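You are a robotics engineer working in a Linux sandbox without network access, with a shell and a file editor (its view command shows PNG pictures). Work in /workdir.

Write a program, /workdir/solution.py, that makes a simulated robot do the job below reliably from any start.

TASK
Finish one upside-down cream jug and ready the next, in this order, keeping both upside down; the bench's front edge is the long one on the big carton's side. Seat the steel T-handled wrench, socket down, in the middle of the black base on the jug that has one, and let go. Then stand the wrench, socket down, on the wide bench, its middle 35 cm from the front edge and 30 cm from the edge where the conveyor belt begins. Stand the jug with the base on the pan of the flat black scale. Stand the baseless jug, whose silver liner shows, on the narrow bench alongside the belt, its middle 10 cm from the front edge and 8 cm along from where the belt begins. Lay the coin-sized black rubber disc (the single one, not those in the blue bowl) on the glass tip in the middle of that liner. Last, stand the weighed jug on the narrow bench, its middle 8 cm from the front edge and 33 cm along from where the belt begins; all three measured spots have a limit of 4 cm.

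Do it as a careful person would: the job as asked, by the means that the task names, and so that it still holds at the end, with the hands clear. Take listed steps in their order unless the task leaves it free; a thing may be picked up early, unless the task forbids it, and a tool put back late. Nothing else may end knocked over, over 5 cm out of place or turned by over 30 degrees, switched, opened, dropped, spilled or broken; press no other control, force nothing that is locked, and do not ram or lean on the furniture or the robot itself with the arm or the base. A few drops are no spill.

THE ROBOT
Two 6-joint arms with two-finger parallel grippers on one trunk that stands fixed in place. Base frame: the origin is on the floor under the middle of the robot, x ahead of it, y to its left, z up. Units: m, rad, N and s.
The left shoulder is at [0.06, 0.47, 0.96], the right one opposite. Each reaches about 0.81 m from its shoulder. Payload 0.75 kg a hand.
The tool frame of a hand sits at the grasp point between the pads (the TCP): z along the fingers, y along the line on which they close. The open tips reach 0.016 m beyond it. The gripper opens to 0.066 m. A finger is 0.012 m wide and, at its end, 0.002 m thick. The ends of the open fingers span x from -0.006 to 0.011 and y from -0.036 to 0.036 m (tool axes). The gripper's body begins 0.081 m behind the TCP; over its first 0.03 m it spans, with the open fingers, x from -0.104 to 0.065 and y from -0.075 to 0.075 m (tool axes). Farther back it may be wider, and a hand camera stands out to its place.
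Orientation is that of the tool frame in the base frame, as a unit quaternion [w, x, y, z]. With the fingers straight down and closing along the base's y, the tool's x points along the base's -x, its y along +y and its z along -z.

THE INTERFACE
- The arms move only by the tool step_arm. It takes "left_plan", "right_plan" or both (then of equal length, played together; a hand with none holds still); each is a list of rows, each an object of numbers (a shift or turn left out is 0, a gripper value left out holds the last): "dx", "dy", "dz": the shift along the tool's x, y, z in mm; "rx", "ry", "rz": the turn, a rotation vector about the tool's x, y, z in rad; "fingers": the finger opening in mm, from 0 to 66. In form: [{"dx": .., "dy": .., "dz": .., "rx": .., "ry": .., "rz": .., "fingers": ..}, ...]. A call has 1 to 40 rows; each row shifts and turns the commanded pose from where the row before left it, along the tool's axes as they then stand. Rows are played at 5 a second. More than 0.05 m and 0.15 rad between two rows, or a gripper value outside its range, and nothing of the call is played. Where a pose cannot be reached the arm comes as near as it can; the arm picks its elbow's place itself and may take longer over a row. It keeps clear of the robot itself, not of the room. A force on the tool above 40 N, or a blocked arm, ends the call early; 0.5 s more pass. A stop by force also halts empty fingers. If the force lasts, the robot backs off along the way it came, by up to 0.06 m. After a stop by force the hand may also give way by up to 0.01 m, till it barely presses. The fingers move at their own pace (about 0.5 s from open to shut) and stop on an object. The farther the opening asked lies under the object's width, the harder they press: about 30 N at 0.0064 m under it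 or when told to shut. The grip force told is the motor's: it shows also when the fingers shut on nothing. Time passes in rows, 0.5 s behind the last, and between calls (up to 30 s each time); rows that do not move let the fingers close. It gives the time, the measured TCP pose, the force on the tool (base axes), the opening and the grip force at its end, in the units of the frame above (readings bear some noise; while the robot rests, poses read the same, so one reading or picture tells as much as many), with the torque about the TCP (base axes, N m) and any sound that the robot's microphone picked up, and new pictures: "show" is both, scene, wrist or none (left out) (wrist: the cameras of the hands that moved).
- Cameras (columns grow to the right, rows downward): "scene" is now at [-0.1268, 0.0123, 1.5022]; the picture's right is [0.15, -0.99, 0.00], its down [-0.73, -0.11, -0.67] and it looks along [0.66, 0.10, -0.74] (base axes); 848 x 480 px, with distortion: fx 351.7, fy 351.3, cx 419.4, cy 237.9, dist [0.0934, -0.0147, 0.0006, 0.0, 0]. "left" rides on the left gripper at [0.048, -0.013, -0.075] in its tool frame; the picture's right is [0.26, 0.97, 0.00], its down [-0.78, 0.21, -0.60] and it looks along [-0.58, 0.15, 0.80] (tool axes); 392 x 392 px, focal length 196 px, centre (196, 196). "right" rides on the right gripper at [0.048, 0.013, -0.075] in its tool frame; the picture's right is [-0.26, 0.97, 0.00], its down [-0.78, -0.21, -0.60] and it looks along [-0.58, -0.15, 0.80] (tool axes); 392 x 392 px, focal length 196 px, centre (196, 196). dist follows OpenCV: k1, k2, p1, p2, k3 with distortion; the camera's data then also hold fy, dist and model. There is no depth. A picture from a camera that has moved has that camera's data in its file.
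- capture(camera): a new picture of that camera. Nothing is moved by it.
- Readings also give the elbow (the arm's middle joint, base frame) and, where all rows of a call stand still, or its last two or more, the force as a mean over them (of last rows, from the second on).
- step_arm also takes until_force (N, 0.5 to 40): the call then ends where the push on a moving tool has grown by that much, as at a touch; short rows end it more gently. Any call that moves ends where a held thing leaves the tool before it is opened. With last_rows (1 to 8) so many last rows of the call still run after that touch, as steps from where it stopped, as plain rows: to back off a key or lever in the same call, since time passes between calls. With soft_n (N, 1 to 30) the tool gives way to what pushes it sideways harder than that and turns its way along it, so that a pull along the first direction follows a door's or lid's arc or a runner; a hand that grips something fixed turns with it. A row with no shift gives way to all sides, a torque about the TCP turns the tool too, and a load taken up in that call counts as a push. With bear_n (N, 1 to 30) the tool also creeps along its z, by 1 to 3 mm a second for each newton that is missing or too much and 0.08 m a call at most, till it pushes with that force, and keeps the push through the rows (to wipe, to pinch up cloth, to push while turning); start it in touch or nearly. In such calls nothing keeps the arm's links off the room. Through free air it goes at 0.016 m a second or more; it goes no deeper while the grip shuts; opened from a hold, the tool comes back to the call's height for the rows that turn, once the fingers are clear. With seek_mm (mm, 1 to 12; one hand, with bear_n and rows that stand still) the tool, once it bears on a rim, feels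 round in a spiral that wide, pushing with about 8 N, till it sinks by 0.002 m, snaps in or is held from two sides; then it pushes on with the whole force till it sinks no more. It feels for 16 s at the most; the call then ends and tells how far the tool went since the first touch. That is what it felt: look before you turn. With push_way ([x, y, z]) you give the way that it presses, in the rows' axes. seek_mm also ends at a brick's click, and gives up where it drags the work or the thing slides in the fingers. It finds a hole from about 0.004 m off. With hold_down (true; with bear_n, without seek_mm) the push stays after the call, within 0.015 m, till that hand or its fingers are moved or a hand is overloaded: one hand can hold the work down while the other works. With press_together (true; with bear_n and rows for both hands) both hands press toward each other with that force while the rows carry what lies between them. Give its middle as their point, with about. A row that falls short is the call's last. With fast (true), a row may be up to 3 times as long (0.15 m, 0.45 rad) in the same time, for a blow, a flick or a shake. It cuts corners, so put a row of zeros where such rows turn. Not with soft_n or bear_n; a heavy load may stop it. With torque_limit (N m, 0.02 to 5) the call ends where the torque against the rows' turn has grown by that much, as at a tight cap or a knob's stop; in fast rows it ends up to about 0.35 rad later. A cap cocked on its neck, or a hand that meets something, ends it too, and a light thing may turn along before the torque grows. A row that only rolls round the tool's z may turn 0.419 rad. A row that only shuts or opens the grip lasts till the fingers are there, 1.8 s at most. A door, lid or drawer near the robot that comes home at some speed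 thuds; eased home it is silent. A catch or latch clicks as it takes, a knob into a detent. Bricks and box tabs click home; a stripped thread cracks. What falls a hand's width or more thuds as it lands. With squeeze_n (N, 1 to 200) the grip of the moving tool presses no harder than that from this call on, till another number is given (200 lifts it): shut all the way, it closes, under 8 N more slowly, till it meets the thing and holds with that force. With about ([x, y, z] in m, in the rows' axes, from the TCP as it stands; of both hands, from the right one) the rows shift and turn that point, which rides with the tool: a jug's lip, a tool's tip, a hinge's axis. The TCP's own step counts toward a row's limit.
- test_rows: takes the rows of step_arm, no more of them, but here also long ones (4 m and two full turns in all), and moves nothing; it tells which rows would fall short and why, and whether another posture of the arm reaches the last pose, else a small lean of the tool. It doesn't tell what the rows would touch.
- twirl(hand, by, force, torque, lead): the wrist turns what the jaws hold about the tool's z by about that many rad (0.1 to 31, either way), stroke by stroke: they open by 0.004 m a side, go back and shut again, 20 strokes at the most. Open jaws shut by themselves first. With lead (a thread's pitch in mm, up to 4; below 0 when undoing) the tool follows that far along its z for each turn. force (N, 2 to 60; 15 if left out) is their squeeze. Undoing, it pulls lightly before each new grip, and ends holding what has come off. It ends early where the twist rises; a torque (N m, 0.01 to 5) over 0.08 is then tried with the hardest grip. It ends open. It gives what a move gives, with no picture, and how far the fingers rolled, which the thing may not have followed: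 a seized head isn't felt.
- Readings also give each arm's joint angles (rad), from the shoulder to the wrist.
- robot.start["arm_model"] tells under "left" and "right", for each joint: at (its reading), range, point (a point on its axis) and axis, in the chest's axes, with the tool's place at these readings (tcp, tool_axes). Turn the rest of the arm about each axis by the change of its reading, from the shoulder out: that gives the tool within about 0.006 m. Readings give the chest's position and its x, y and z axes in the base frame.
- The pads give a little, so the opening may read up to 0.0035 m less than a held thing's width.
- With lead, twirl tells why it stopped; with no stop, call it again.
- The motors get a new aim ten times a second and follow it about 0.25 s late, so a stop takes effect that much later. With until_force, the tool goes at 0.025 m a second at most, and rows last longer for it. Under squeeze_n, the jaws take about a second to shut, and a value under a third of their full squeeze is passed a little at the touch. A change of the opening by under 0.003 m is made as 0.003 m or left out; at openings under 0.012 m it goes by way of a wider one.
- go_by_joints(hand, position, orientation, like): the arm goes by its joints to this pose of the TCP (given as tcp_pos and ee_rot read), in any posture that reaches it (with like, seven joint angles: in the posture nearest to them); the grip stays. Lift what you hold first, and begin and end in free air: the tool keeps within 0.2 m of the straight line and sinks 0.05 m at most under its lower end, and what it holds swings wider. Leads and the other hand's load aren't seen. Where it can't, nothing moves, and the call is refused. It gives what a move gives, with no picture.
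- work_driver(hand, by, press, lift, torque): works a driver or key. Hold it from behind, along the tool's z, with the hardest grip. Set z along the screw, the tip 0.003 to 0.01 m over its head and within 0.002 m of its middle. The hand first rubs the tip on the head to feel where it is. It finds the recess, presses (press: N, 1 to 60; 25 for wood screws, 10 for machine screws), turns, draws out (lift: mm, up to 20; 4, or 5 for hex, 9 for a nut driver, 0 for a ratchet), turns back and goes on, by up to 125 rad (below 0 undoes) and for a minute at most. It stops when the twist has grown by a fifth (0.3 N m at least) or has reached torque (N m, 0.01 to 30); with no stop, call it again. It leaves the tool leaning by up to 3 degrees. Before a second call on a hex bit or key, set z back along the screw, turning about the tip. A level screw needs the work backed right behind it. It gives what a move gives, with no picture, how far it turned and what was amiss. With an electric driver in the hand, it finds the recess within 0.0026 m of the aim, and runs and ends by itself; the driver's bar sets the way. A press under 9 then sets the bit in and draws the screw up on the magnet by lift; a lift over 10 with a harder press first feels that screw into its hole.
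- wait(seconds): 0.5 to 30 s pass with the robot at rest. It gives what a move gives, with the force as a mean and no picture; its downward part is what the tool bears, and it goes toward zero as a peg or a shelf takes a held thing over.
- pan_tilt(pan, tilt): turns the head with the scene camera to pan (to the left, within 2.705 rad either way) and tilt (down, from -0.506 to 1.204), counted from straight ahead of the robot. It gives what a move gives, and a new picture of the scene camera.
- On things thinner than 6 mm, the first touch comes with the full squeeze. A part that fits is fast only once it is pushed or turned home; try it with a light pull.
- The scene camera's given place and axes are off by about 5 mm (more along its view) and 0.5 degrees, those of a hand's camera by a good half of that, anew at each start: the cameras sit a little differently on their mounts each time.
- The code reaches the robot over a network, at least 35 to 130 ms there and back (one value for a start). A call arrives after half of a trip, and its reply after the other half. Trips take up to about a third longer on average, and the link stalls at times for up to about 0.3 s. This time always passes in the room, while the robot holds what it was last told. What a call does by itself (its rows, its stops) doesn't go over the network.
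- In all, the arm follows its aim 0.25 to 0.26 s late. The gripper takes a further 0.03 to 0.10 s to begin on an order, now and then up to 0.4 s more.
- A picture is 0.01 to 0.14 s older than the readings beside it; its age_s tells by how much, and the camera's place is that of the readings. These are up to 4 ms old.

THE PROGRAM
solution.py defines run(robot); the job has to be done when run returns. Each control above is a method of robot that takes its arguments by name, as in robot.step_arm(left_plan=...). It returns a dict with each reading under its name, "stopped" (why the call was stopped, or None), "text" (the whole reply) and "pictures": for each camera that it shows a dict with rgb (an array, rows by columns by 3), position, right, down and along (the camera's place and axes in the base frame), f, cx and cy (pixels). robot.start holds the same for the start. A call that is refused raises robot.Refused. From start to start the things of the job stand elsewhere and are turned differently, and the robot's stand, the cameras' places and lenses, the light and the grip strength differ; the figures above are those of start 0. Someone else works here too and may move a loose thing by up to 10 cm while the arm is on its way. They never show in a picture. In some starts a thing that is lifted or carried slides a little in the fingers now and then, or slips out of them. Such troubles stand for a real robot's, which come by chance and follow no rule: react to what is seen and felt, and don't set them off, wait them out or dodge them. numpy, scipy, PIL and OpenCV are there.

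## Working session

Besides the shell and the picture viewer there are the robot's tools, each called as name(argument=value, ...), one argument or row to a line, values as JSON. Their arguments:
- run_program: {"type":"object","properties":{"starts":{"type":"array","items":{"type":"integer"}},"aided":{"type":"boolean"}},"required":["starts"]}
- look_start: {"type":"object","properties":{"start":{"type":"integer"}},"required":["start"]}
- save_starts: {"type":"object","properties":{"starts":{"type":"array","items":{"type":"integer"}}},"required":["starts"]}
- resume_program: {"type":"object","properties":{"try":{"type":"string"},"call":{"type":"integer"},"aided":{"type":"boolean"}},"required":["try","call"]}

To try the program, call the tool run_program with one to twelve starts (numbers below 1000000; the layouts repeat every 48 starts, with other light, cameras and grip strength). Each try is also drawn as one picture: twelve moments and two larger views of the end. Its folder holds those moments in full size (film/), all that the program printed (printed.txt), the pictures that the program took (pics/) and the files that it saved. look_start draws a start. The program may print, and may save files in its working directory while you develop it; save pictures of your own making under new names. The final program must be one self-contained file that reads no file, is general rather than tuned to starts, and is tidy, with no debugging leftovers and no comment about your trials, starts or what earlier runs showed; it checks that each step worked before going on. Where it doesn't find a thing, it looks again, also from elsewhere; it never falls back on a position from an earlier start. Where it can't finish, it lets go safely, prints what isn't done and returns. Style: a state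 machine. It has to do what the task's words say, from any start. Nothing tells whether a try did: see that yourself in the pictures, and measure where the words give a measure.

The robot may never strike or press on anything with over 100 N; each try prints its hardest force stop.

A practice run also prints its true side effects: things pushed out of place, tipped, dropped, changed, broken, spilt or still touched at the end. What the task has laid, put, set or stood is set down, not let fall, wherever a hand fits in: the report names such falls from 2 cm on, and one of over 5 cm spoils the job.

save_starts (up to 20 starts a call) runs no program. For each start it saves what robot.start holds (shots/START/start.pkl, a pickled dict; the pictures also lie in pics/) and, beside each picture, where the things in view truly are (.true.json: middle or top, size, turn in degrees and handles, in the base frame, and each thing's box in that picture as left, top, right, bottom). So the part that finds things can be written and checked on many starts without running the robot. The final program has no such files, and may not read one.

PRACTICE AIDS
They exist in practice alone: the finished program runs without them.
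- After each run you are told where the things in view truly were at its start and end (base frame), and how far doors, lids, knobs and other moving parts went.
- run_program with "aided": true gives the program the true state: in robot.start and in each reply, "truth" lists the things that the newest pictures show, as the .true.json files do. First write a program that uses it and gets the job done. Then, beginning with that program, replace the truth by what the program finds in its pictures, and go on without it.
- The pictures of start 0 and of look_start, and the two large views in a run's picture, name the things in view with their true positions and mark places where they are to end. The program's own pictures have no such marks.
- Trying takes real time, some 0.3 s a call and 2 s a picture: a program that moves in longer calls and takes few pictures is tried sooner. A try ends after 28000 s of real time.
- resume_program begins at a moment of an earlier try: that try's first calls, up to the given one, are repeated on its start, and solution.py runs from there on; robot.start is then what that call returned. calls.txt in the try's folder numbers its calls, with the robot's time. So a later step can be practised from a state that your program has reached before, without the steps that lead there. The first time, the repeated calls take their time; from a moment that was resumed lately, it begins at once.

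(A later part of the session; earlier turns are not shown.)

```bash
cd /workdir; awk '/stand_wrench/{f=1} /weigh_jug/{f=0} f' runs/032_start10/out.txt | grep -v ' S \|check_load\|held H' | cut -c1-170 | head -50; cat dev/stub.py | head -120
```

```text
#66 stand_wrench t=95.1 socket w [ 328. -172. 1000.] y-146 t0 z0.964; based va [ 333. -148.  841.] y78 t0 z0.72; baseless [449. 103. 841.] y-4 t0 z0.72; rubber t [ 330. -
  #68-68 choose left z [0.51, -0.78, -0.36] p [ 280.5 -201.4 1029.1] q [ 77.   38.7  62.  -58.6  21.9 -25.8] dyaw 15 q [ 13.8  44.6 111.5 -36.1 -48.4 -75.1] cpu 0.1
  #70 find H WrenchedJug 0.74/183 [ 339.9 -164.3  722.7] yaw 81.4 tilt [ 1.  -1.1] d [10.1  0.6  2.7]
  #72 find H WrenchedJug 0.56/132 [ 340.4 -177.5  719.3] yaw 80.9 tilt [-0.3 -0.9] d [ 3.4 -5.5 -3.6]
  #68-77 take w 5.3 off [11.3 -7.  -0.7] skew [-0.3 -0.6 -1.4] held-nominal [-0.1  1.4  0.5] cpu 2.9
  #81 STOP stretch 0.576 the left arm was stopped: stopped in row 5 (left hand): the force on the tool passed its limit at 40 N (the readings are from after the stop); th
  #82 STOP stretch 0.577 the left arm was stopped: stopped in row 5 (left hand): the force on the tool passed its limit at 40 N (the readings are from after the stop); th
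  #83 STOP stretch 0.578 the left arm was stopped: stopped in row 5 (left hand): the force on the tool passed its limit at 40 N (the readings are from after the stop); th
  #84 STOP stretch 0.578 the left arm was stopped: stopped in row 5 (left hand): the force on the tool passed its limit at 40 N (the readings are from after the stop); th
Trouble with the wrench: the left arm was stopped: stopped in row 5 (left hand): the force on the tool passed its limit at 40 N (the readings are from after the stop); th
  #85 STOP stretch 0.584 the left arm was stopped: stopped in row 8 (left hand): the force on the tool passed its limit at 40 N (the readings are from after the stop); th
  #86 STOP stretch 0.585 the left arm was stopped: stopped in row 8 (left hand): the force on the tool passed its limit at 40 N (the readings are from after the stop); th
  #89 STOP stretch 0.586 the left arm was stopped: stopped in row 4 (left hand): the force on the tool passed its limit at 40 N (the readings are from after the stop); th
  #90 STOP stretch 0.586 the left arm was stopped: stopped in row 4 (left hand): the force on the tool passed its limit at 40 N (the readings are from after the stop); th
  #91 STOP stretch 0.586 the left arm was stopped: stopped in row 5 (left hand): the force on the tool passed its limit at 40 N (the readings are from after the stop); th
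  #92 STOP stretch 0.587 the left arm was stopped: stopped in row 5 (left hand): the force on the tool passed its limit at 40 N (the readings are from after the stop); th
Trouble with the wrench: the left arm was stopped: stopped in row 5 (left hand): the force on the tool passed its limit at 40 N (the readings are from after the stop); th
  #93 STOP stretch 0.593 the left arm was stopped: stopped in row 9 (left hand): the force on the tool passed its limit at 40 N (the readings are from after the stop); th
  #96 STOP stretch 0.595 the left arm was stopped: stopped in row 4 (left hand): the force on the tool passed its limit at 40 N (the readings are from after the stop); th
  #97 STOP stretch 0.594 the left arm was stopped: stopped in row 3 (left hand): the force on the tool passed its limit at 40 N (the readings are from after the stop); th
  #98 STOP stretch 0.594 the left arm was stopped: stopped in row 4 (left hand): the force on the tool passed its limit at 40 N (the readings are from after the stop); th
  #99 STOP stretch 0.596 the left arm was stopped: stopped in row 7 (left hand): the force on the tool passed its limit at 40 N (the readings are from after the stop); th
Trouble while standing the wrench on the wide bench: the left arm was stopped: stopped in row 7 (left hand): the force on the tool passed its limit at 40 N (the readings 
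#99 let_go t=159.8 
  #100 STOP stretch 0.595 the left arm was stopped: stopped in row 4 (left hand): the force on the tool passed its limit at 40 N (the readings are from after the stop); t
  #101 STOP stretch 0.595 the left arm was stopped: stopped in row 7 (left hand): the force on the tool passed its limit at 40 N (the readings are from after the stop); t
  #102 STOP stretch 0.596 the left arm was stopped: stopped in row 6 (left hand): the force on the tool passed its limit at 40 N (the readings are from after the stop); t
  #103 STOP stretch 0.595 the left arm was stopped: stopped in row 4 (left hand): the force on the tool passed its limit at 40 N (the readings are from after the stop); t
  #104 STOP stretch 0.597 the left arm was stopped: stopped in row 5 (left hand): the force on the tool passed its limit at 40 N (the readings are from after the stop); t
  #105 STOP stretch 0.595 the left arm was stopped: stopped in row 3 (left hand): the force on the tool passed its limit at 40 N (the readings are from after the stop); t
  #106 STOP stretch 0.595 the left arm was stopped: stopped in row 3 (left hand): the force on the tool passed its limit at 40 N (the readings are from after the stop); t
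  #107 STOP stretch 0.594 the left arm was stopped: stopped in row 4 (left hand): the force on the tool passed its limit at 40 N (the readings are from after the stop); t
  #108 STOP stretch 0.595 the left arm was stopped: stopped in row 4 (left hand): the force on the tool passed its limit at 40 N (the readings are from after the stop); t
  #109 STOP stretch 0.596 the left arm was stopped: stopped in row 5 (left hand): the force on the tool passed its limit at 40 N (the readings are from after the stop); t
  #110 STOP stretch 0.594 the left arm was stopped: stopped in row 7 (left hand): the force on the tool passed its limit at 40 N (the readings are from after the stop); t
  #111 STOP stretch 0.594 the left arm was stopped: stopped in row 9 (left hand): the force on the tool passed its limit at 40 N (the readings are from after the stop); t
Trouble while standing the wrench on the wide bench: a hand is not free.
#111 let_go t=179.4 
  #112 STOP stretch 0.593 the left arm was stopped: stopped in row 3 (left hand): the force on the tool passed its limit at 40 N (the readings are from after the stop); t
  #113 STOP stretch 0.594 the left arm was stopped: stopped in row 6 (left hand): the force on the tool passed its limit at 40 N (the readings are from after the stop); t
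  #114 STOP stretch 0.594 the left arm was stopped: stopped in row 5 (left hand): the force on the tool passed its limit at 40 N (the readings are from after the stop); t
  #115 STOP stretch 0.593 the left arm was stopped: stopped in row 8 (left hand): the force on the tool passed its limit at 40 N (the readings are from after the stop); t
  #116 STOP stretch 0.594 the left arm was stopped: stopped in row 5 (left hand): the force on the tool passed its limit at 40 N (the readings are from after the stop); t
  #117 STOP stretch 0.594 the left arm was stopped: stopped in row 5 (left hand): the force on the tool passed its limit at 40 N (the readings are from after the stop); t
  #118 STOP stretch 0.593 the left arm was stopped: stopped in row 3 (left hand): the force on the tool passed its limit at 40 N (the readings are from after the stop); t
  #119 STOP stretch 0.596 the left arm was stopped: stopped in row 8 (left hand): the force on the tool passed its limit at 40 N (the readings are from after the stop); t
  #120 STOP stretch 0.596 the left arm was stopped: stopped in row 3 (left hand): the force on the tool passed its limit at 40 N (the readings are from after the stop); t
  #121 STOP stretch 0.595 the left arm was stopped: stopped in row 5 (left hand): the force on the tool passed its limit at 40 N (the readings are from after the stop); t
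  #122 STOP stretch 0.595 the left arm was stopped: stopped in row 3 (left hand): the force on the tool passed its limit at 40 N (the readings are from after the stop); t
  #123 STOP stretch 0.595 the left arm was stopped: stopped in row 7 (left hand): the force on the tool passed its limit at 40 N (the readings are from after the stop); t
import sys, os, time, traceback
sys.path.insert(0,'/workdir/dev')
import importlib, job, rec, draw
import numpy as np, cv2
from job import *
def instrument(R):
    np.set_printoptions(linewidth=200,suppress=True,precision=1)
    os.makedirs('ov',exist_ok=True)
    NAMES={'BasedJug':'based vacuum jug','BaselessJug':'baseless vacuum jug','WrenchedJug':'based vacuum jug','Wrench':'socket wrench','Disc':'rubber tip guard'}
    depth=[0]; cnt=[0]; STATE=[""]
    def log(tag,view,shape,seen,near):
        n=type(shape).__name__; hand=view.rgb.shape[1]<500
        print(f'  #{R.n} {tag} {"H" if hand else "S"} {n}', 'NONE near' if not seen else f'{seen.share:.2f}/{seen.count}',(seen.pose if seen else near).p*1000,'' if not seen else f'yaw {np.degrees(seen.pose.yaw()):.1f} tilt {np.degrees(seen.pose.tilt()[:2])} d {(seen.pose.put(shape.top*UP)-near.put(shape.top*UP))*1000}')
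        if hand and n!='Fingers':
            R.note('see',n=R.n,how=tag,shape=n,cam=tuple(view.pose),free=np.packbits(view.free),near=tuple(near),seen=seen and (tuple(seen.pose),seen.share,seen.count),state=STATE[0])
        if n!='Bench' or not seen:
            cnt[0]+=1; cv2.imwrite(f'ov/{R.n:03d}_{cnt[0]:03d}_{n}.jpg',draw.overlay(view,[(shape,seen.pose if seen else near)],2))
    f0,fit0=job.find,job.fit
    def find(view,shape,near,*a,**k):
        depth[0]+=1; s=f0(view,shape,near,*a,**k); depth[0]-=1; log('find',view,shape,s,near); return s
    def fit(view,shape,pose,*a,**k):
        s=fit0(view,shape,pose,*a,**k)
        if not depth[0] and len(k.get('reaches',()))!=8: log('fit',view,shape,s,pose)
        return s
    fh0=job.find_held
    def find_held(view,shape,tool,last):
        depth[0]+=1; s=fh0(view,shape,tool,last); depth[0]-=1; log('held',view,shape,s,last); return s
    fr0=job.find_resting
    def find_resting(view,shape,seat):
        depth[0]+=1; s=fr0(view,shape,seat); depth[0]-=1; log('rest',view,shape,s,seat); return s
    job.find,job.fit,job.find_held,job.find_resting=find,fit,find_held,find_resting
    def axis(t): return upright(t['centre'],np.radians(t['yaw'])).put(np.array([-.025,0,-.121]))
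    def true_miss(name,under):
        try:
            a=rec.thing(R.truth,NAMES[type(SHAPES[name]).__name__]); b=rec.thing(R.truth,NAMES[type(SHAPES[under]).__name__])
            d=np.array(a['centre'])-axis(b); d[2]=a['centre'][2]-a['size'][2]/2-b['foot_top_z'][0]-SHAPES[under].SEAT
            return f"true {d*1000} t{a['tilt']} dyaw {wrap(a['yaw']-b['yaw']-45,90)}"
        except Exception as e: return 'true ?'

    def truth(only=None):
        out=[]
        for t in R.truth or []:
            if t['name'] in (NAMES.values() if only is None else [NAMES[type(SHAPES[only]).__name__]]) and 'centre' in t and t['centre'][0]<.8: out.append(f"{t['name'][:8]} {np.array(t['centre'])*1000} y{t['yaw']:.0f} t{t['tilt']} z{t['foot_top_z'][0]}")
        return '; '.join(out)
    def trace(cls,name,show=None):
        f=getattr(cls,name)
        def g(self,*a,**k):
            t=time.process_time(); n=R.n
            if show is None: STATE[0]=name; print(f'#{R.n} {name} t={R.last.get("clock")}',truth() if name in Job.STEPS else '')
            r=f(self,*a,**k)
            if show: print(f'  #{n}-{R.n} {name}',show(self,a,r),f'cpu {time.process_time()-t:.1f}')
            return r
        setattr(cls,name,g)
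    for s in list(Job.STEPS)+['let_go']: trace(Job,s)
    def choice(s,a,r):
        if not r: return None
        arm,h,g=r; T=s.things[a[0]]@h.tool
        return f'{arm.hand} z {T.R[:,2].round(2).tolist()} p {T.p*1000} q {np.degrees(arm.solve(T))} dyaw {np.degrees(wrap(g.yaw()-s.things[a[0]].yaw())):.0f} q {np.degrees(arm.solve(g@h.tool))}'
    trace(Cell,'choose',choice)
    trace(Job,'compare',lambda s,a,r:f'est {r[0].R@r[1].p*1000} {np.degrees(turn_of(r[1].R))} '+true_miss(a[0].load.name,JUG_OF[a[0].load.name]))
    trace(Job,'is_seated',lambda s,a,r:f'{r} '+true_miss(a[0],JUG_OF[a[0]]))
    trace(Arm,'inch',lambda s,a,r:f'{a[0]*1000} lead {(s.friction(s.joints())[0]-s.lag())*1000}')
    trace(Cell,'straddle_disc',lambda s,a,r:f'{(r@a[1].tool).local(a[0].tool().p)*1000}')
    ff0=job.find_fingers
    def find_fingers(p,*a):
        depth[0]+=1; s=ff0(p,*a); depth[0]-=1; print(f'  #{R.n} fingers {len(p)} {s.share:.2f} {s.pose.p*1000}'); return s
    job.find_fingers=find_fingers
    call0=Arm.call
    def call(s,n,**k):
        try: return call0(s,n,**k)
        except Trouble as t: print(f'  #{R.n} STOP stretch {s.stretch(s.joints()):.3f}',str(t)[:150]); raise
    Arm.call=call
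    trace(Cell,'take',lambda s,a,r:f'w {a[0].width()*1000:.1f} off {a[0].offset*1000} skew {np.degrees(turn_of(a[0].skew))} held-nominal {(a[2].tool@a[0].load.pose).put(a[2].tool.p)*1000-a[2].tool.p*1000}')
    trace(Cell,'check_load',lambda s,a,r:f'w {a[0].width()*1000:.1f} '+truth(a[0].load.name))
    trace(Arm,'touch_down',lambda s,a,r:f'{r} lag {(s.read_pose().p-s.aim.p)*1000} F {s.read("wrist_force")}')
    trace(Arm,'by_joints',lambda s,a,r:f'{np.degrees(a[0])} {np.degrees(s.joints())} t {R.last["clock"]}')
    trace(Cell,'calibrate',lambda s,a,r:a[0].mount.p*1000)
def run(robot):
    sys.stdout=open('out.txt','w',buffering=1)
    import shutil; shutil.copy('/workdir/dev/job.py','job.py')
    R=rec.Rec(robot); instrument(R)
    try: job.run(R)
    except Exception: traceback.print_exc(file=sys.stdout)
    print('calls',R.n,'clock',R.last.get('clock'))
    sys.stdout=sys.__stdout__
    print(''.join(l for l in open('out.txt') if l[0] not in ' #')[-700:])
```

```bash
cd /workdir; awk '/lay_disc/{f=1} /stand_weighed/{f=0} f' runs/032_start0/out.txt | grep -v ' S \|check_load\|by_joints' | cut -c1-190 | head -90
```

```text
#189 lay_disc t=334.9 socket w [706. 334. 756.] y-85 t0 z0.72; based va [ 597. -157.  859.] y82 t0 z0.738; baseless [426. -47. 841.] y-167 t0 z0.72; rubber t [ 430. -210.  724.] y-90 t0 z0.7
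  #189-189 is_seated False true [ -20.4 -168.6 -223. ] t0 dyaw 32.0 cpu 0.0
  #190-190 choose right z [0.11, 0.42, -0.9] p [ 434.2 -221.8  738. ] q [  24.    36.   111.6   58.5   25.8 -103. ] dyaw -30 q [46.8 27.  75.1 -0.3 49.8  2. ] cpu 0.1
  #192 find H Disc 1.00/43 [ 436.7 -219.4  721.2] yaw -0.2 tilt [-1.2 -1.2] d [ 13.3 -11.6  -4.3]
  #194 find H Disc 1.00/71 [ 433.1 -218.8  720.2] yaw -0.1 tilt [-2.4 -2. ] d [-3.6  0.7 -1. ]
  #196 find H Disc 0.99/79 [ 430.8 -214.7  721.5] yaw -0.2 tilt [ 0.2 -0.5] d [0.2 1.1 0.3]
  #201 find H Disc 1.00/94 [ 429.7 -215.6  721.1] yaw -0.2 tilt [-0.7  0.1] d [-0.6 -0.7 -0.3]
  #195-201 straddle_disc [-2.5 -1.4  0.7] cpu 0.1
  #190-202 take w 23.7 off [-4.4  6.7  1. ] skew [-2.2  0.1  1.2] held-nominal [-0.6 -2.5  0.8] cpu 0.3
  #204 held H Disc 0.87/69 [ 432.  -215.8  751.2] yaw -0.7 tilt [-0.3 -1.2] d [-0.2  0.5 -0.2]
  #206 held H Disc 0.87/69 [ 410.1 -105.1 1099.4] yaw -29.6 tilt [-0.6  0.2] d [ 0.5  0.2 -0.5]
  #206 find H BaselessJug 0.84/97 [444.5 -13.9 730.2] yaw -169.5 tilt [3.2 0. ] d [-6.5 16.3  8.9]
  #205-206 compare est [-34.4 -70.2 150.7] [-3.4 -1.8  2.7] true [-36.4 -70.6 152. ] t4 dyaw 2.0 cpu 0.2
  #208 held H Disc 0.91/72 [444.7 -35.9 992.7] yaw -32.2 tilt [ 0. -0.] d [-0. -0. -0.]
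  #208 find H BaselessJug 0.93/166 [444.7 -32.7 725.1] yaw -169.5 tilt [0.8 0.1] d [ 0.6 -0.1 -0.7]
  #207-208 compare est [-0.4  0.  44.7] [0.  0.  0.1] true [-1.4 -0.6 45. ] t0 dyaw -1.0 cpu 0.2
  #211 held H Disc 0.82/65 [444.3 -34.9 960.7] yaw -32.1 tilt [-0.1  0.2] d [-0. -0. -0.]
  #211 find H BaselessJug 0.75/97 [445.  -34.3 724.8] yaw -169.5 tilt [0.4 0. ] d [ 0.1 -0.  -0.2]
  #210-211 compare est [-0.9  1.1 12.9] [-0.2  0.1  0.3] true [-2.4  0.4 13. ] t1 dyaw -1.0 cpu 0.1
  #211-215 inch [ 0.9 -1.1 -0. ] lead [-1.3 17.9  5.6  4.  -2.2 -8.9] cpu 0.0
  #216 held H Disc 0.86/68 [444.8 -35.8 959.2] yaw -32.4 tilt [-0.2  0.2] d [-0. -0. -0.]
  #216 find H BaselessJug 0.73/93 [445.2 -35.  724.9] yaw -169.5 tilt [0.3 0. ] d [ 0.1 -0.1  0.1]
  #215-216 compare est [-0.5  0.3 11.3] [-0.3  0.1 -0.1] true [-1.4  0.4 11. ] t1 dyaw -1.0 cpu 0.1
  #216-231 inch [ 0.5 -0.3 -9.3] lead [ 0.6 33.5 -3.7 -0.9 11.9  0.1] cpu 0.1
  #232 held H Disc 0.65/46 [444.5 -35.2 953.5] yaw -33.5 tilt [ 0.5 -7.8] d [-0.5 -0.   2.6]
  #232 find H BaselessJug 0.80/82 [445.1 -34.9 724.7] yaw -169.5 tilt [0.3 0. ] d [-0.   0.1 -0.3]
  #231-232 compare est [-0.8  0.8  5.8] [ 4.7 -6.3 -0.9] true [-2.4  0.4  6. ] t10 dyaw 0.0 cpu 0.6
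#236 lay_disc t=394.9 socket w [706. 334. 756.] y-85 t0 z0.72; based va [ 597. -157.  859.] y82 t0 z0.738; baseless [426. -47. 841.] y-167 t0 z0.72; rubber t [448. -41. 953.] y-120 t24 z0.94
  #237 find H BaselessJug 0.75/132 [444.9 -32.3 724.7] yaw -169.5 tilt [0.7 0.1] d [-0.1  0.6  0.1]
  #237 rest H Disc 0.78/56 [444.1 -34.2 953.5] yaw -35.8 tilt [ -1.4 -23.8] d [-2.   1.3  5.6]
  #241 find H BaselessJug 0.83/143 [444.5 -33.3 725.2] yaw -174.0 tilt [0.8 0.4] d [ 0.9 -1.8  0.5]
  #241 rest H Disc 0.77/51 [444.5 -34.7 953.5] yaw -38.1 tilt [ -1.4 -24. ] d [-2.8  3.4  5.5]
  #236-241 is_seated False true [-2.4  0.4  6. ] t24 dyaw 2.0 cpu 1.5
  #243-243 choose right z [0.76, 0.03, -0.65] p [445.9 -47.8 965.1] q [ 61.3  28.1  83.5 -58.8  52.4  91.7] dyaw 46 q [46.8 26.8 75.7 -0.4 48.9  2.1] cpu 0.1
  #245 find H BaselessJug 0.74/104 [422.6 -25.3 714.6] yaw -174.1 tilt [0.8 2.8] d [-12.    9.7 -10.6]
  #247 find H BaselessJug 0.70/118 [441.3 -31.6 718.1] yaw -174.1 tilt [-0.   0.2] d [ 2.8 -1.8 -0.4]
  #249 find H BaselessJug 0.57/95 [442.2 -32.  718.5] yaw -174.1 tilt [ 0. -0.] d [ 0.  -0.5  0.4]
  #254 find H BaselessJug 0.48/52 [442.8 -36.4 719.1] yaw -174.1 tilt [-0.2 -0. ] d [ 0.6 -3.5  0.5]
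  #259 find H BaselessJug 0.55/80 [441.1 -32.7 719.2] yaw -174.1 tilt [0.2 0.1] d [-1.4  2.   0.2]
  #264 find H BaselessJug NONE near [441.3 -33.5 719.2] 
Trouble while laying the disc on the glass tip: the baseless is not where it was.
#264 let_go t=442.5 
#267 lay_disc t=447.2 socket w [706. 334. 756.] y-85 t0 z0.72; based va [ 597. -157.  859.] y82 t0 z0.738; baseless [426. -47. 841.] y-167 t0 z0.72; rubber t [448. -41. 953.] y-120 t24 z0.94
  #268 find H BaselessJug 0.65/110 [441.6 -31.7 718.2] yaw -174.1 tilt [0.  0.1] d [ 0.5  1.8 -1. ]
  #268 rest H Disc 0.67/49 [441.8 -31.6 947.5] yaw -40.8 tilt [ -2.4 -25.1] d [-0.9  0.2  6.1]
  #272 find H BaselessJug 0.82/149 [460.5 -29.4 726.2] yaw -174.0 tilt [ 1.5 -2.6] d [ 7.8 -3.6  7.7]
  #272 rest H Disc 0.74/51 [449.1 -33.5 954. ] yaw -43.5 tilt [ -5.9 -25.1] d [1.6 4.4 6.4]
  #267-272 is_seated False true [-2.4  0.4  6. ] t24 dyaw 2.0 cpu 2.0
  #274-274 choose right z [0.78, -0.07, -0.62] p [449.7 -45.6 965.8] q [ 62.5  32.3  77.1 -59.3  60.6  93.3] dyaw 52 q [46.9 26.7 75.9 -0.7 48.8  2.6] cpu 0.1
  #276 find H BaselessJug 0.80/110 [423.  -24.3 713.5] yaw -174.2 tilt [0.9 3. ] d [-10.9   9.7 -11.3]
  #278 find H BaselessJug 0.67/120 [443.3 -31.  718.1] yaw -174.2 tilt [ 0.1 -0. ] d [ 2.7 -2.   0.1]
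  #280 find H BaselessJug 0.65/114 [443.3 -31.4 718.1] yaw -174.2 tilt [ 0.1 -0. ] d [-0.1 -0.5 -0. ]
  #285 find H BaselessJug NONE near [443.2 -31.9 718.1] 
Trouble while laying the disc on the glass tip: the baseless is not where it was.
#285 let_go t=485.2 
#288 lay_disc t=490.0 socket w [706. 334. 756.] y-85 t0 z0.72; based va [ 597. -157.  859.] y82 t0 z0.738; baseless [426. -47. 841.] y-167 t0 z0.72; rubber t [448. -40. 953.] y-122 t24 z0.94
  #289 find H BaselessJug 0.69/124 [443.3 -31.7 718.2] yaw -174.2 tilt [-0. -0.] d [-0.1  0.2  0.1]
  #289 rest H Disc 0.61/46 [442.8 -31.5 947.6] yaw -46.2 tilt [ -5.9 -24.8] d [-1.1  0.3  6.2]
  #293 find H BaselessJug 0.81/145 [461.2 -28.1 726.4] yaw -173.9 tilt [ 1.8 -3.1] d [ 4.9 -4.   7.7]
  #293 rest H Disc 0.72/48 [448.2 -32.5 954.1] yaw -49.1 tilt [ -6.6 -25.1] d [3.1 5.4 6.5]
  #288-293 is_seated False true [-2.4  1.4  6. ] t24 dyaw 0.0 cpu 2.5
  #295-295 choose right z [0.78, -0.12, -0.62] p [451.  -43.9 965.9] q [ 63.1  35.1  72.5 -58.8  65.6  96.2] dyaw 57 q [47.1 26.5 76.3 -1.5 48.2  3.3] cpu 0.1
  #297 find H BaselessJug 0.79/111 [421.9 -20.2 712.7] yaw -174.1 tilt [1.4 3.4] d [ -8.1  11.3 -12.2]
  #299 find H BaselessJug 0.69/122 [444.9 -30.3 718.1] yaw -174.2 tilt [ 0.1 -0.1] d [ 2.9 -2.4  0.3]
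  #301 find H BaselessJug 0.71/125 [443.9 -30.1 718.4] yaw -174.2 tilt [ 0.4 -0. ] d [-0.4 -0.9  0.3]
  #306 find H BaselessJug 0.57/64 [444.6 -32.  718.8] yaw -174.2 tilt [ 0.4 -0.2] d [ 0.  -1.8  0.4]
  #311 find H BaselessJug NONE near [443.9 -33.5 718.8] 
Trouble while laying the disc on the glass tip: the baseless is not where it was.
#311 let_go t=533.9 
#314 lay_disc t=538.6 socket w [706. 334. 756.] y-85 t0 z0.72; based va [ 597. -157.  859.] y82 t0 z0.738; baseless [426. -47. 841.] y-167 t0 z0.72; rubber t [451. -41. 948.] y-133 t0 z0.944
  #315 find H BaselessJug 0.70/124 [443.3 -30.6 718.2] yaw -174.2 tilt [0.2 0. ] d [-0.5  2.  -0.5]
  #315 rest H Disc 0.82/63 [445.8 -31.5 941.7] yaw -49.4 tilt [-0.2 -0.5] d [ 2.3 -0.   0.5]
  #314-315 is_seated True true [0.6 0.4 1. ] t0 dyaw -11.0 cpu 0.3
```

```bash
cd /workdir; cat src/p2*.py
```

```text
# ---------------------------------------------------------------- seeing

def camera_of(picture):
    u, _, vt = np.linalg.svd(np.array([picture["right"], picture["down"], picture["along"]], float).T)
    return Pose(np.array(picture["position"], float), u @ vt)


class View:
    """A picture with its camera, whose axes are the picture's right, its down and the line of sight."""

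    def __init__(self, picture, pose=None):
        self.pose = pose or camera_of(picture)
        self.focal = np.array([picture["f"], picture.get("fy", picture["f"])], float)
        self.centre = np.array([picture["cx"], picture["cy"]], float) - 0.5
        self.distortion = np.array(picture.get("dist", np.zeros(5)), float)
        self.rgb = picture["rgb"]
        self.image = np.log(cv2.GaussianBlur(picture["rgb"].astype(np.float32), (0, 0), 0.7) + 12)
        soft = cv2.GaussianBlur(self.image, (0, 0), 1.1)
        self.slopes = [cv2.Sobel(soft, cv2.CV_32F, *way, scale=0.125) for way in ((1, 0), (0, 1))]
        self.free = np.pad(np.ones(np.subtract(self.image.shape[:2], 6), np.uint8), 3)

    def project(self, points):
        q = self.pose.local(points)
        depth = np.maximum(q[..., 2], 1e-3)
        x, y = q[..., 0] / depth, q[..., 1] / depth
        if self.distortion.any():
            k1, k2, p1, p2, k3 = self.distortion
            r2 = np.minimum(x * x + y * y, 3.0)
            g = 1 + r2 * (k1 + r2 * (k2 + r2 * k3))
            x, y = x * g + 2 * p1 * x * y + p2 * (r2 + 2 * x * x), y * g + p1 * (r2 + 2 * y * y) + 2 * p2 * x * y
        return np.stack([x, y], -1) * self.focal + self.centre

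    def sample(self, image, pixels):
        flat = np.clip(pixels, -1e4, 1e4).astype(np.float32).reshape(-1, 2)
        sheet = np.pad(flat, ((0, 512 - len(flat) % 512), (0, 0))).reshape(-1, 512, 2)
        values = cv2.remap(image, sheet, None, cv2.INTER_LINEAR).reshape((-1,) + image.shape[2:])
        return values[:len(flat)].reshape(pixels.shape[:-1] + image.shape[2:])

    def sees(self, pixels):
        return self.sample(self.free, pixels) > 0

    def colours(self, points):
        """Logarithms of red, green and blue at those of the points that are in view."""
        pixels = self.project(points)
        return self.sample(self.image, pixels)[self.sees(pixels)]

    def colour(self, points):
        values = self.colours(points)
        return np.median(values, 0) if len(values) else np.full(3, np.nan)

    def hide(self, points):
        """Takes the hull of the points out of the part of the picture that is looked at."""
        points = points[self.pose.local(points)[:, 2] > 0.004]
        if len(points) > 2:
            hull = cv2.convexHull(np.clip(self.project(points), -3000, 3000).round().astype(np.int32))
            cv2.fillPoly(self.free, [hull], 0)
            cv2.polylines(self.free, [hull], True, 0, 4)

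    def without(self, *things):
        """This view less what the given (shape, pose) pairs cover."""
        view = copy(self)
        view.free = self.free.copy()
        for shape, pose in things:
            for points in shape.hulls(pose.local(self.pose.p)):
                view.hide(pose.put(points))
        return view

    def lay(self, rows, pose):
        """Pixels of an outline, and its outward normals in the picture."""
        points = pose.put(rows[:, :3])
        pixels = self.project(points)
        along = self.project(points + 1e-4 * rows[:, 3:6] @ pose.R.T) - pixels
        outward = self.project(points + 1e-4 * rows[:, 6:9] @ pose.R.T) - pixels
        normals = unit(along[:, ::-1] * [1, -1])
        return pixels, normals * np.where((normals * outward).sum(1) < 0, -1, 1)[:, None]

    def match(self, rows, pose, shifts):
        """For each shift of the pose, a score for the outline's points lying on slopes of their kind."""
        normals = self.lay(rows, pose)[1]
        pixels = self.project(pose.put(rows[:, :3]) + shifts[:, None])
        right, down = (self.sample(slope, pixels) for slope in self.slopes)
        across = step_of(right * normals[:, :1] + down * normals[:, 1:], rows[:, 9:])
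        along = step_of(right * normals[:, 1:] - down * normals[:, :1], rows[:, 9:])
        return ((np.clip((across - np.abs(along)) / 0.04, -0.3, 1) - 0.25) * self.sees(pixels)).sum(1)

    def edges(self, pixels, normals, contrast, reach):
        """How far along each normal the best edge of its kind lies, and how much it is to be trusted."""
        steps = np.arange(-reach - 1, reach + 1.01, 0.5)
        at = pixels[:, None] + normals[:, None] * steps[:, None]
        values, seen = self.sample(self.image, at), self.sees(at)
        slope = step_of(values[:, 2:] - values[:, :-2], contrast[:, None]) * (seen[:, 2:] & seen[:, :-2])
        before, here, after, offsets = slope[:, :-2], slope[:, 1:-1], slope[:, 2:], steps[2:-2]
        peaks = np.where((here >= after) & (here > before) & seen[:, 4:] & seen[:, :-4], np.maximum(here, 0), 0)
        best = np.argmax(np.sqrt(peaks) * (1 - 0.5 * (offsets / reach) ** 2), 1)
        a, b, c, peak = (part[np.arange(len(pixels)), best] for part in (before, here, after, peaks))
        between = np.clip(0.25 * (a - c) / np.minimum(a - 2 * b + c, -1e-6), -0.5, 0.5)
        return offsets[best] + between, np.clip(peak / 0.04 - 0.5, 0, 1) * self.sees(pixels)


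def step_of(change, contrast):
    """The size of a change of colour, counted with its sign where a kind of contrast is expected."""
    signed, size = np.einsum("...i,...i", change, contrast), np.sqrt(np.einsum("...i,...i", change, change))
    return np.where(contrast.any(-1), signed, 0.5 * size)


class Sighting(NamedTuple):
    pose: Pose
    share: float    # of the outline in view that lies on edges
    count: int      # points of the outline that lie on edges

    def merit(self):
        """Points on edges count for a sighting, the other points in view against it."""
        return self.count * (1.6 - 0.6 / max(self.share, 0.01))

    def or_better(self, *others):
        """This sighting, unless one of the others is clearly better."""
        best = max(others, key=Sighting.merit)
        return best if best.merit() > self.merit() + max(0.08 * self.merit(), 2) else self


def leading(scored, count):
    return [item for _, item in sorted(scored, key=lambda pair: -pair[0])[:count]]


def fit(view, shape, pose, spread, expected=None, reaches=(6, 4, 2.5, 2, 1.5)):
    """Moves the pose till the outline lies on the picture's edges.

    spread: how far it may lie from the expected pose, as shifts of the shape's top and as turns."""
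    expected, spread, top = expected or pose, np.array(spread, float), shape.top * UP
    for reach in reaches:
        rows = shape.outline(pose.local(view.pose.p))
        pixels, normals = view.lay(rows, pose)
        offsets, trust = view.edges(pixels, normals, rows[:, 9:], reach)
        targets = pixels + normals * offsets[:, None]
        for _ in range(3):
            points, pivot = pose.put(rows[:, :3]), pose.put(top)
            pixels = view.project(points)
            miss = ((targets - pixels) * normals).sum(1)
            pull = np.stack([((view.project(points + 1e-5 * e) - pixels) * normals).sum(1) * 1e5 for e in np.eye(3)], 1)
            J = np.hstack([pull, np.cross(points - pivot, pull)]) * spread
            weight = trust / (1 + (miss / max(0.5, reach / 4)) ** 2)
            off = np.r_[pivot - expected.put(top), turn_of(pose.R @ expected.R.T)] / spread
            step = spread * np.linalg.solve(J.T @ (J * weight[:, None]) + np.eye(6), J.T @ (weight * miss) - off)
            pose = pose.turned(step[3:], pivot).shifted(step[:3])
    count = int(((trust > 0.5) & (np.abs(miss) < 0.9)).sum())
    return Sighting(pose, count / max(view.sees(pixels).sum(), 1), count)


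def search(view, shape, near, extent, turns, most):
    """The poses that suit the picture best: up to extent (x, y, z) from near, turned by one of the turns."""
    step = 2.5 * length(near.put(shape.top * UP) - view.pose.p) / view.focal[0]
    tiles = np.ceil(np.array(extent[:2]) / 0.04).astype(int)
    half = np.r_[extent[:2] / tiles, extent[2]]
    shifts = grid(*[np.linspace(-h, h, 2 * int(h / s + 0.5) + 1) * (h > s / 2) for h, s in zip(half, (step, step, 2 * step))])
    rough = []
    for middle in grid(*[h * np.arange(1 - n, n, 2) for h, n in zip(half, (*tiles, 1))]):
        pose = near.shifted(middle)
        scores = view.match(shape.outline(pose.local(view.pose.p), turning_part=False), pose, shifts)
        rough.append((scores.max(), pose, scores))
    found, is_round = [], len(shape.round_outline(AHEAD + UP)) > 0
    for best, pose, scores in sorted(rough, key=lambda tile: -tile[0])[:2 * most if is_round else None]:
        good = np.argsort(-scores)[:12 if is_round else None]
        for angle in turns:
            turned = pose @ upright(np.zeros(3), angle)
            rows = shape.outline(turned.local(view.pose.p), round_part=False)
            total = scores[good] + view.match(rows, turned, shifts[good])
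            found.append((total.max(), turned.shifted(shifts[good[total.argmax()]])))
    poses = []
    for pose in leading(found, None):
        if len(poses) < most and all(length(pose.p - other.p) > 3 * step or abs(wrap(pose.yaw() - other.yaw())) > 0.5
                                     for other in poses):
            poses.append(pose)
    return poses


def find(view, shape, near, extent, spread, swing=0.12, most=3, sway=0.0):
    """The best sighting up to extent from near, turned by up to swing and tilted by up to sway; or None."""
    swing, found = min(swing, shape.symmetry / 2), []
    turns = np.linspace(-swing, swing, 2 * int(swing / (0.04 if swing < 0.5 else 0.09)) + 1)
    for tilt in grid([0, -sway, sway], [0, -sway, sway], [0])[:9 if sway else 1]:
        for pose in search(view, shape, near.turned(tilt, near.put(shape.top * UP)), np.array(extent), turns, most):
            seen = fit(view, shape, pose, spread, Pose(np.r_[pose.p[:2], near.p[2]], pose.R))
            if (seen.share >= shape.least_share and seen.count >= shape.least_count
                    and (extent[0] < 0.02 or shape.has_colour(view, seen.pose))):
                found.append(seen)
        if any(seen.share > 0.8 for seen in found):
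            break
    return max(found, key=Sighting.merit, default=None)


def refit(view, shape, seen, guesses, shifts, spread, reaches):
    """The sighting, or a clearly better one that starts from a shifted guess, or from a turn about its axis."""
    tried = []
    for pose in guesses:
        scores = view.match(shape.outline(pose.local(view.pose.p), turning_part=False), pose, shifts)
        tried.append((scores.max(), pose.shifted(shifts[scores.argmax()])))
    seen = seen.or_better(*[fit(view, shape, pose, spread, reaches=reaches) for pose in leading(tried, 8)])
    spun = [seen.pose @ upright(np.zeros(3), by) for by in np.linspace(-0.24, 0.24, 8)] if shape.symmetry else []
    return seen.or_better(seen, *[fit(view, shape, pose, spread, reaches=(3, 2, 1.5)) for pose in spun])


def find_held(view, shape, tool, last):
    """The best sighting of a thing that may have slid or swung between the pads since its last pose."""
    is_disc = isinstance(shape, Disc)
    spread = [0.0015] * 3 + [0.03] * 3 if is_disc else [0.004] * 3 + [0.06, 0.06, 0.015]
    pivot, swing, slide = (last.p, 0.6, 0.004) if is_disc else (tool.p, 0.3, 0.015)
    unmoved, best = fit(view, shape, last, [1e-6] * 6, reaches=(1.5,)), fit(view, shape, last, spread)
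    if best.share < 0.8:
        shifts = grid(np.linspace(-1, 1, 21), [-0.13, 0, 0.13], np.linspace(-0.4, 1, 12)) * slide @ tool.R.T
        level = unit(np.cross(tool.R[:, 1], UP))
        guesses = [last.turned(by * tool.R[:, 1] + roll * level, pivot)
                   for by, roll in grid(np.linspace(-swing, swing, 11), np.linspace(-0.12, 0.12, 5))]
        best = refit(view, shape, best, guesses, shifts, spread, (3, 2, 1.5) if is_disc else (6, 4, 2.5, 2, 1.5))
    return unmoved.or_better(best)


def find_resting(view, shape, seat):
    """The best sighting of a thing that lies in its seat, or beside it and leaning."""
    spread, reaches = [0.003, 0.003, 0.003, 0.06, 0.06, 0.04], (3, 2.5, 2, 1.5)
    best = fit(view, shape, seat, spread, reaches=reaches)
    guesses = [seat.turned(lean * heading(toward), seat.p)
               for lean, toward in [(0.0, 0.0), *grid(shape.leanings, np.arange(12) * np.pi / 6)]]
    for extent, enough in ((0.012, 0.88), (0.026, 0.7)):
        if best.share < enough:
            shifts = grid(*[np.arange(-extent, extent + 0.001, 0.0015)] * 2, [0.0, 0.004, 0.008])
            best = refit(view, shape.in_seat(), best, guesses, shifts, spread, reaches)
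    return best._replace(pose=seat @ shape.rested(seat.inverse() @ best.pose, seat.local(view.pose.p)))


def find_fingers(pictures, stated, opening):
    """How the dark fingers lie if their hand's camera sits as stated, from the brightest pixels of its pictures."""
    view = View(dict(pictures[0], rgb=np.max([picture["rgb"] for picture in pictures], 0)), stated)
    fingers, home = Fingers(opening), upright(np.zeros(3))
    rows, shifts = fingers.turning_outline(None), grid(*[np.arange(-10, 11) / 1000] * 3)
    rows = rows[rows[:, 2] > 0.0]
    grey, normals = cv2.GaussianBlur(view.image.mean(2), (0, 0), 1.3), view.lay(rows, home)[1]
    pixels = view.project(rows[:, :3] + shifts[:, None])
    outside = np.minimum(view.sample(grey, pixels + 2 * normals), view.sample(grey, pixels + 6 * normals))
    rough = home.shifted(shifts[(outside - view.sample(grey, pixels - 2 * normals)).sum(1).argmax()])
    return fit(view, fingers, rough, [0.003] * 3 + [0.005] * 3, home, reaches=(3, 2.5, 2))
```

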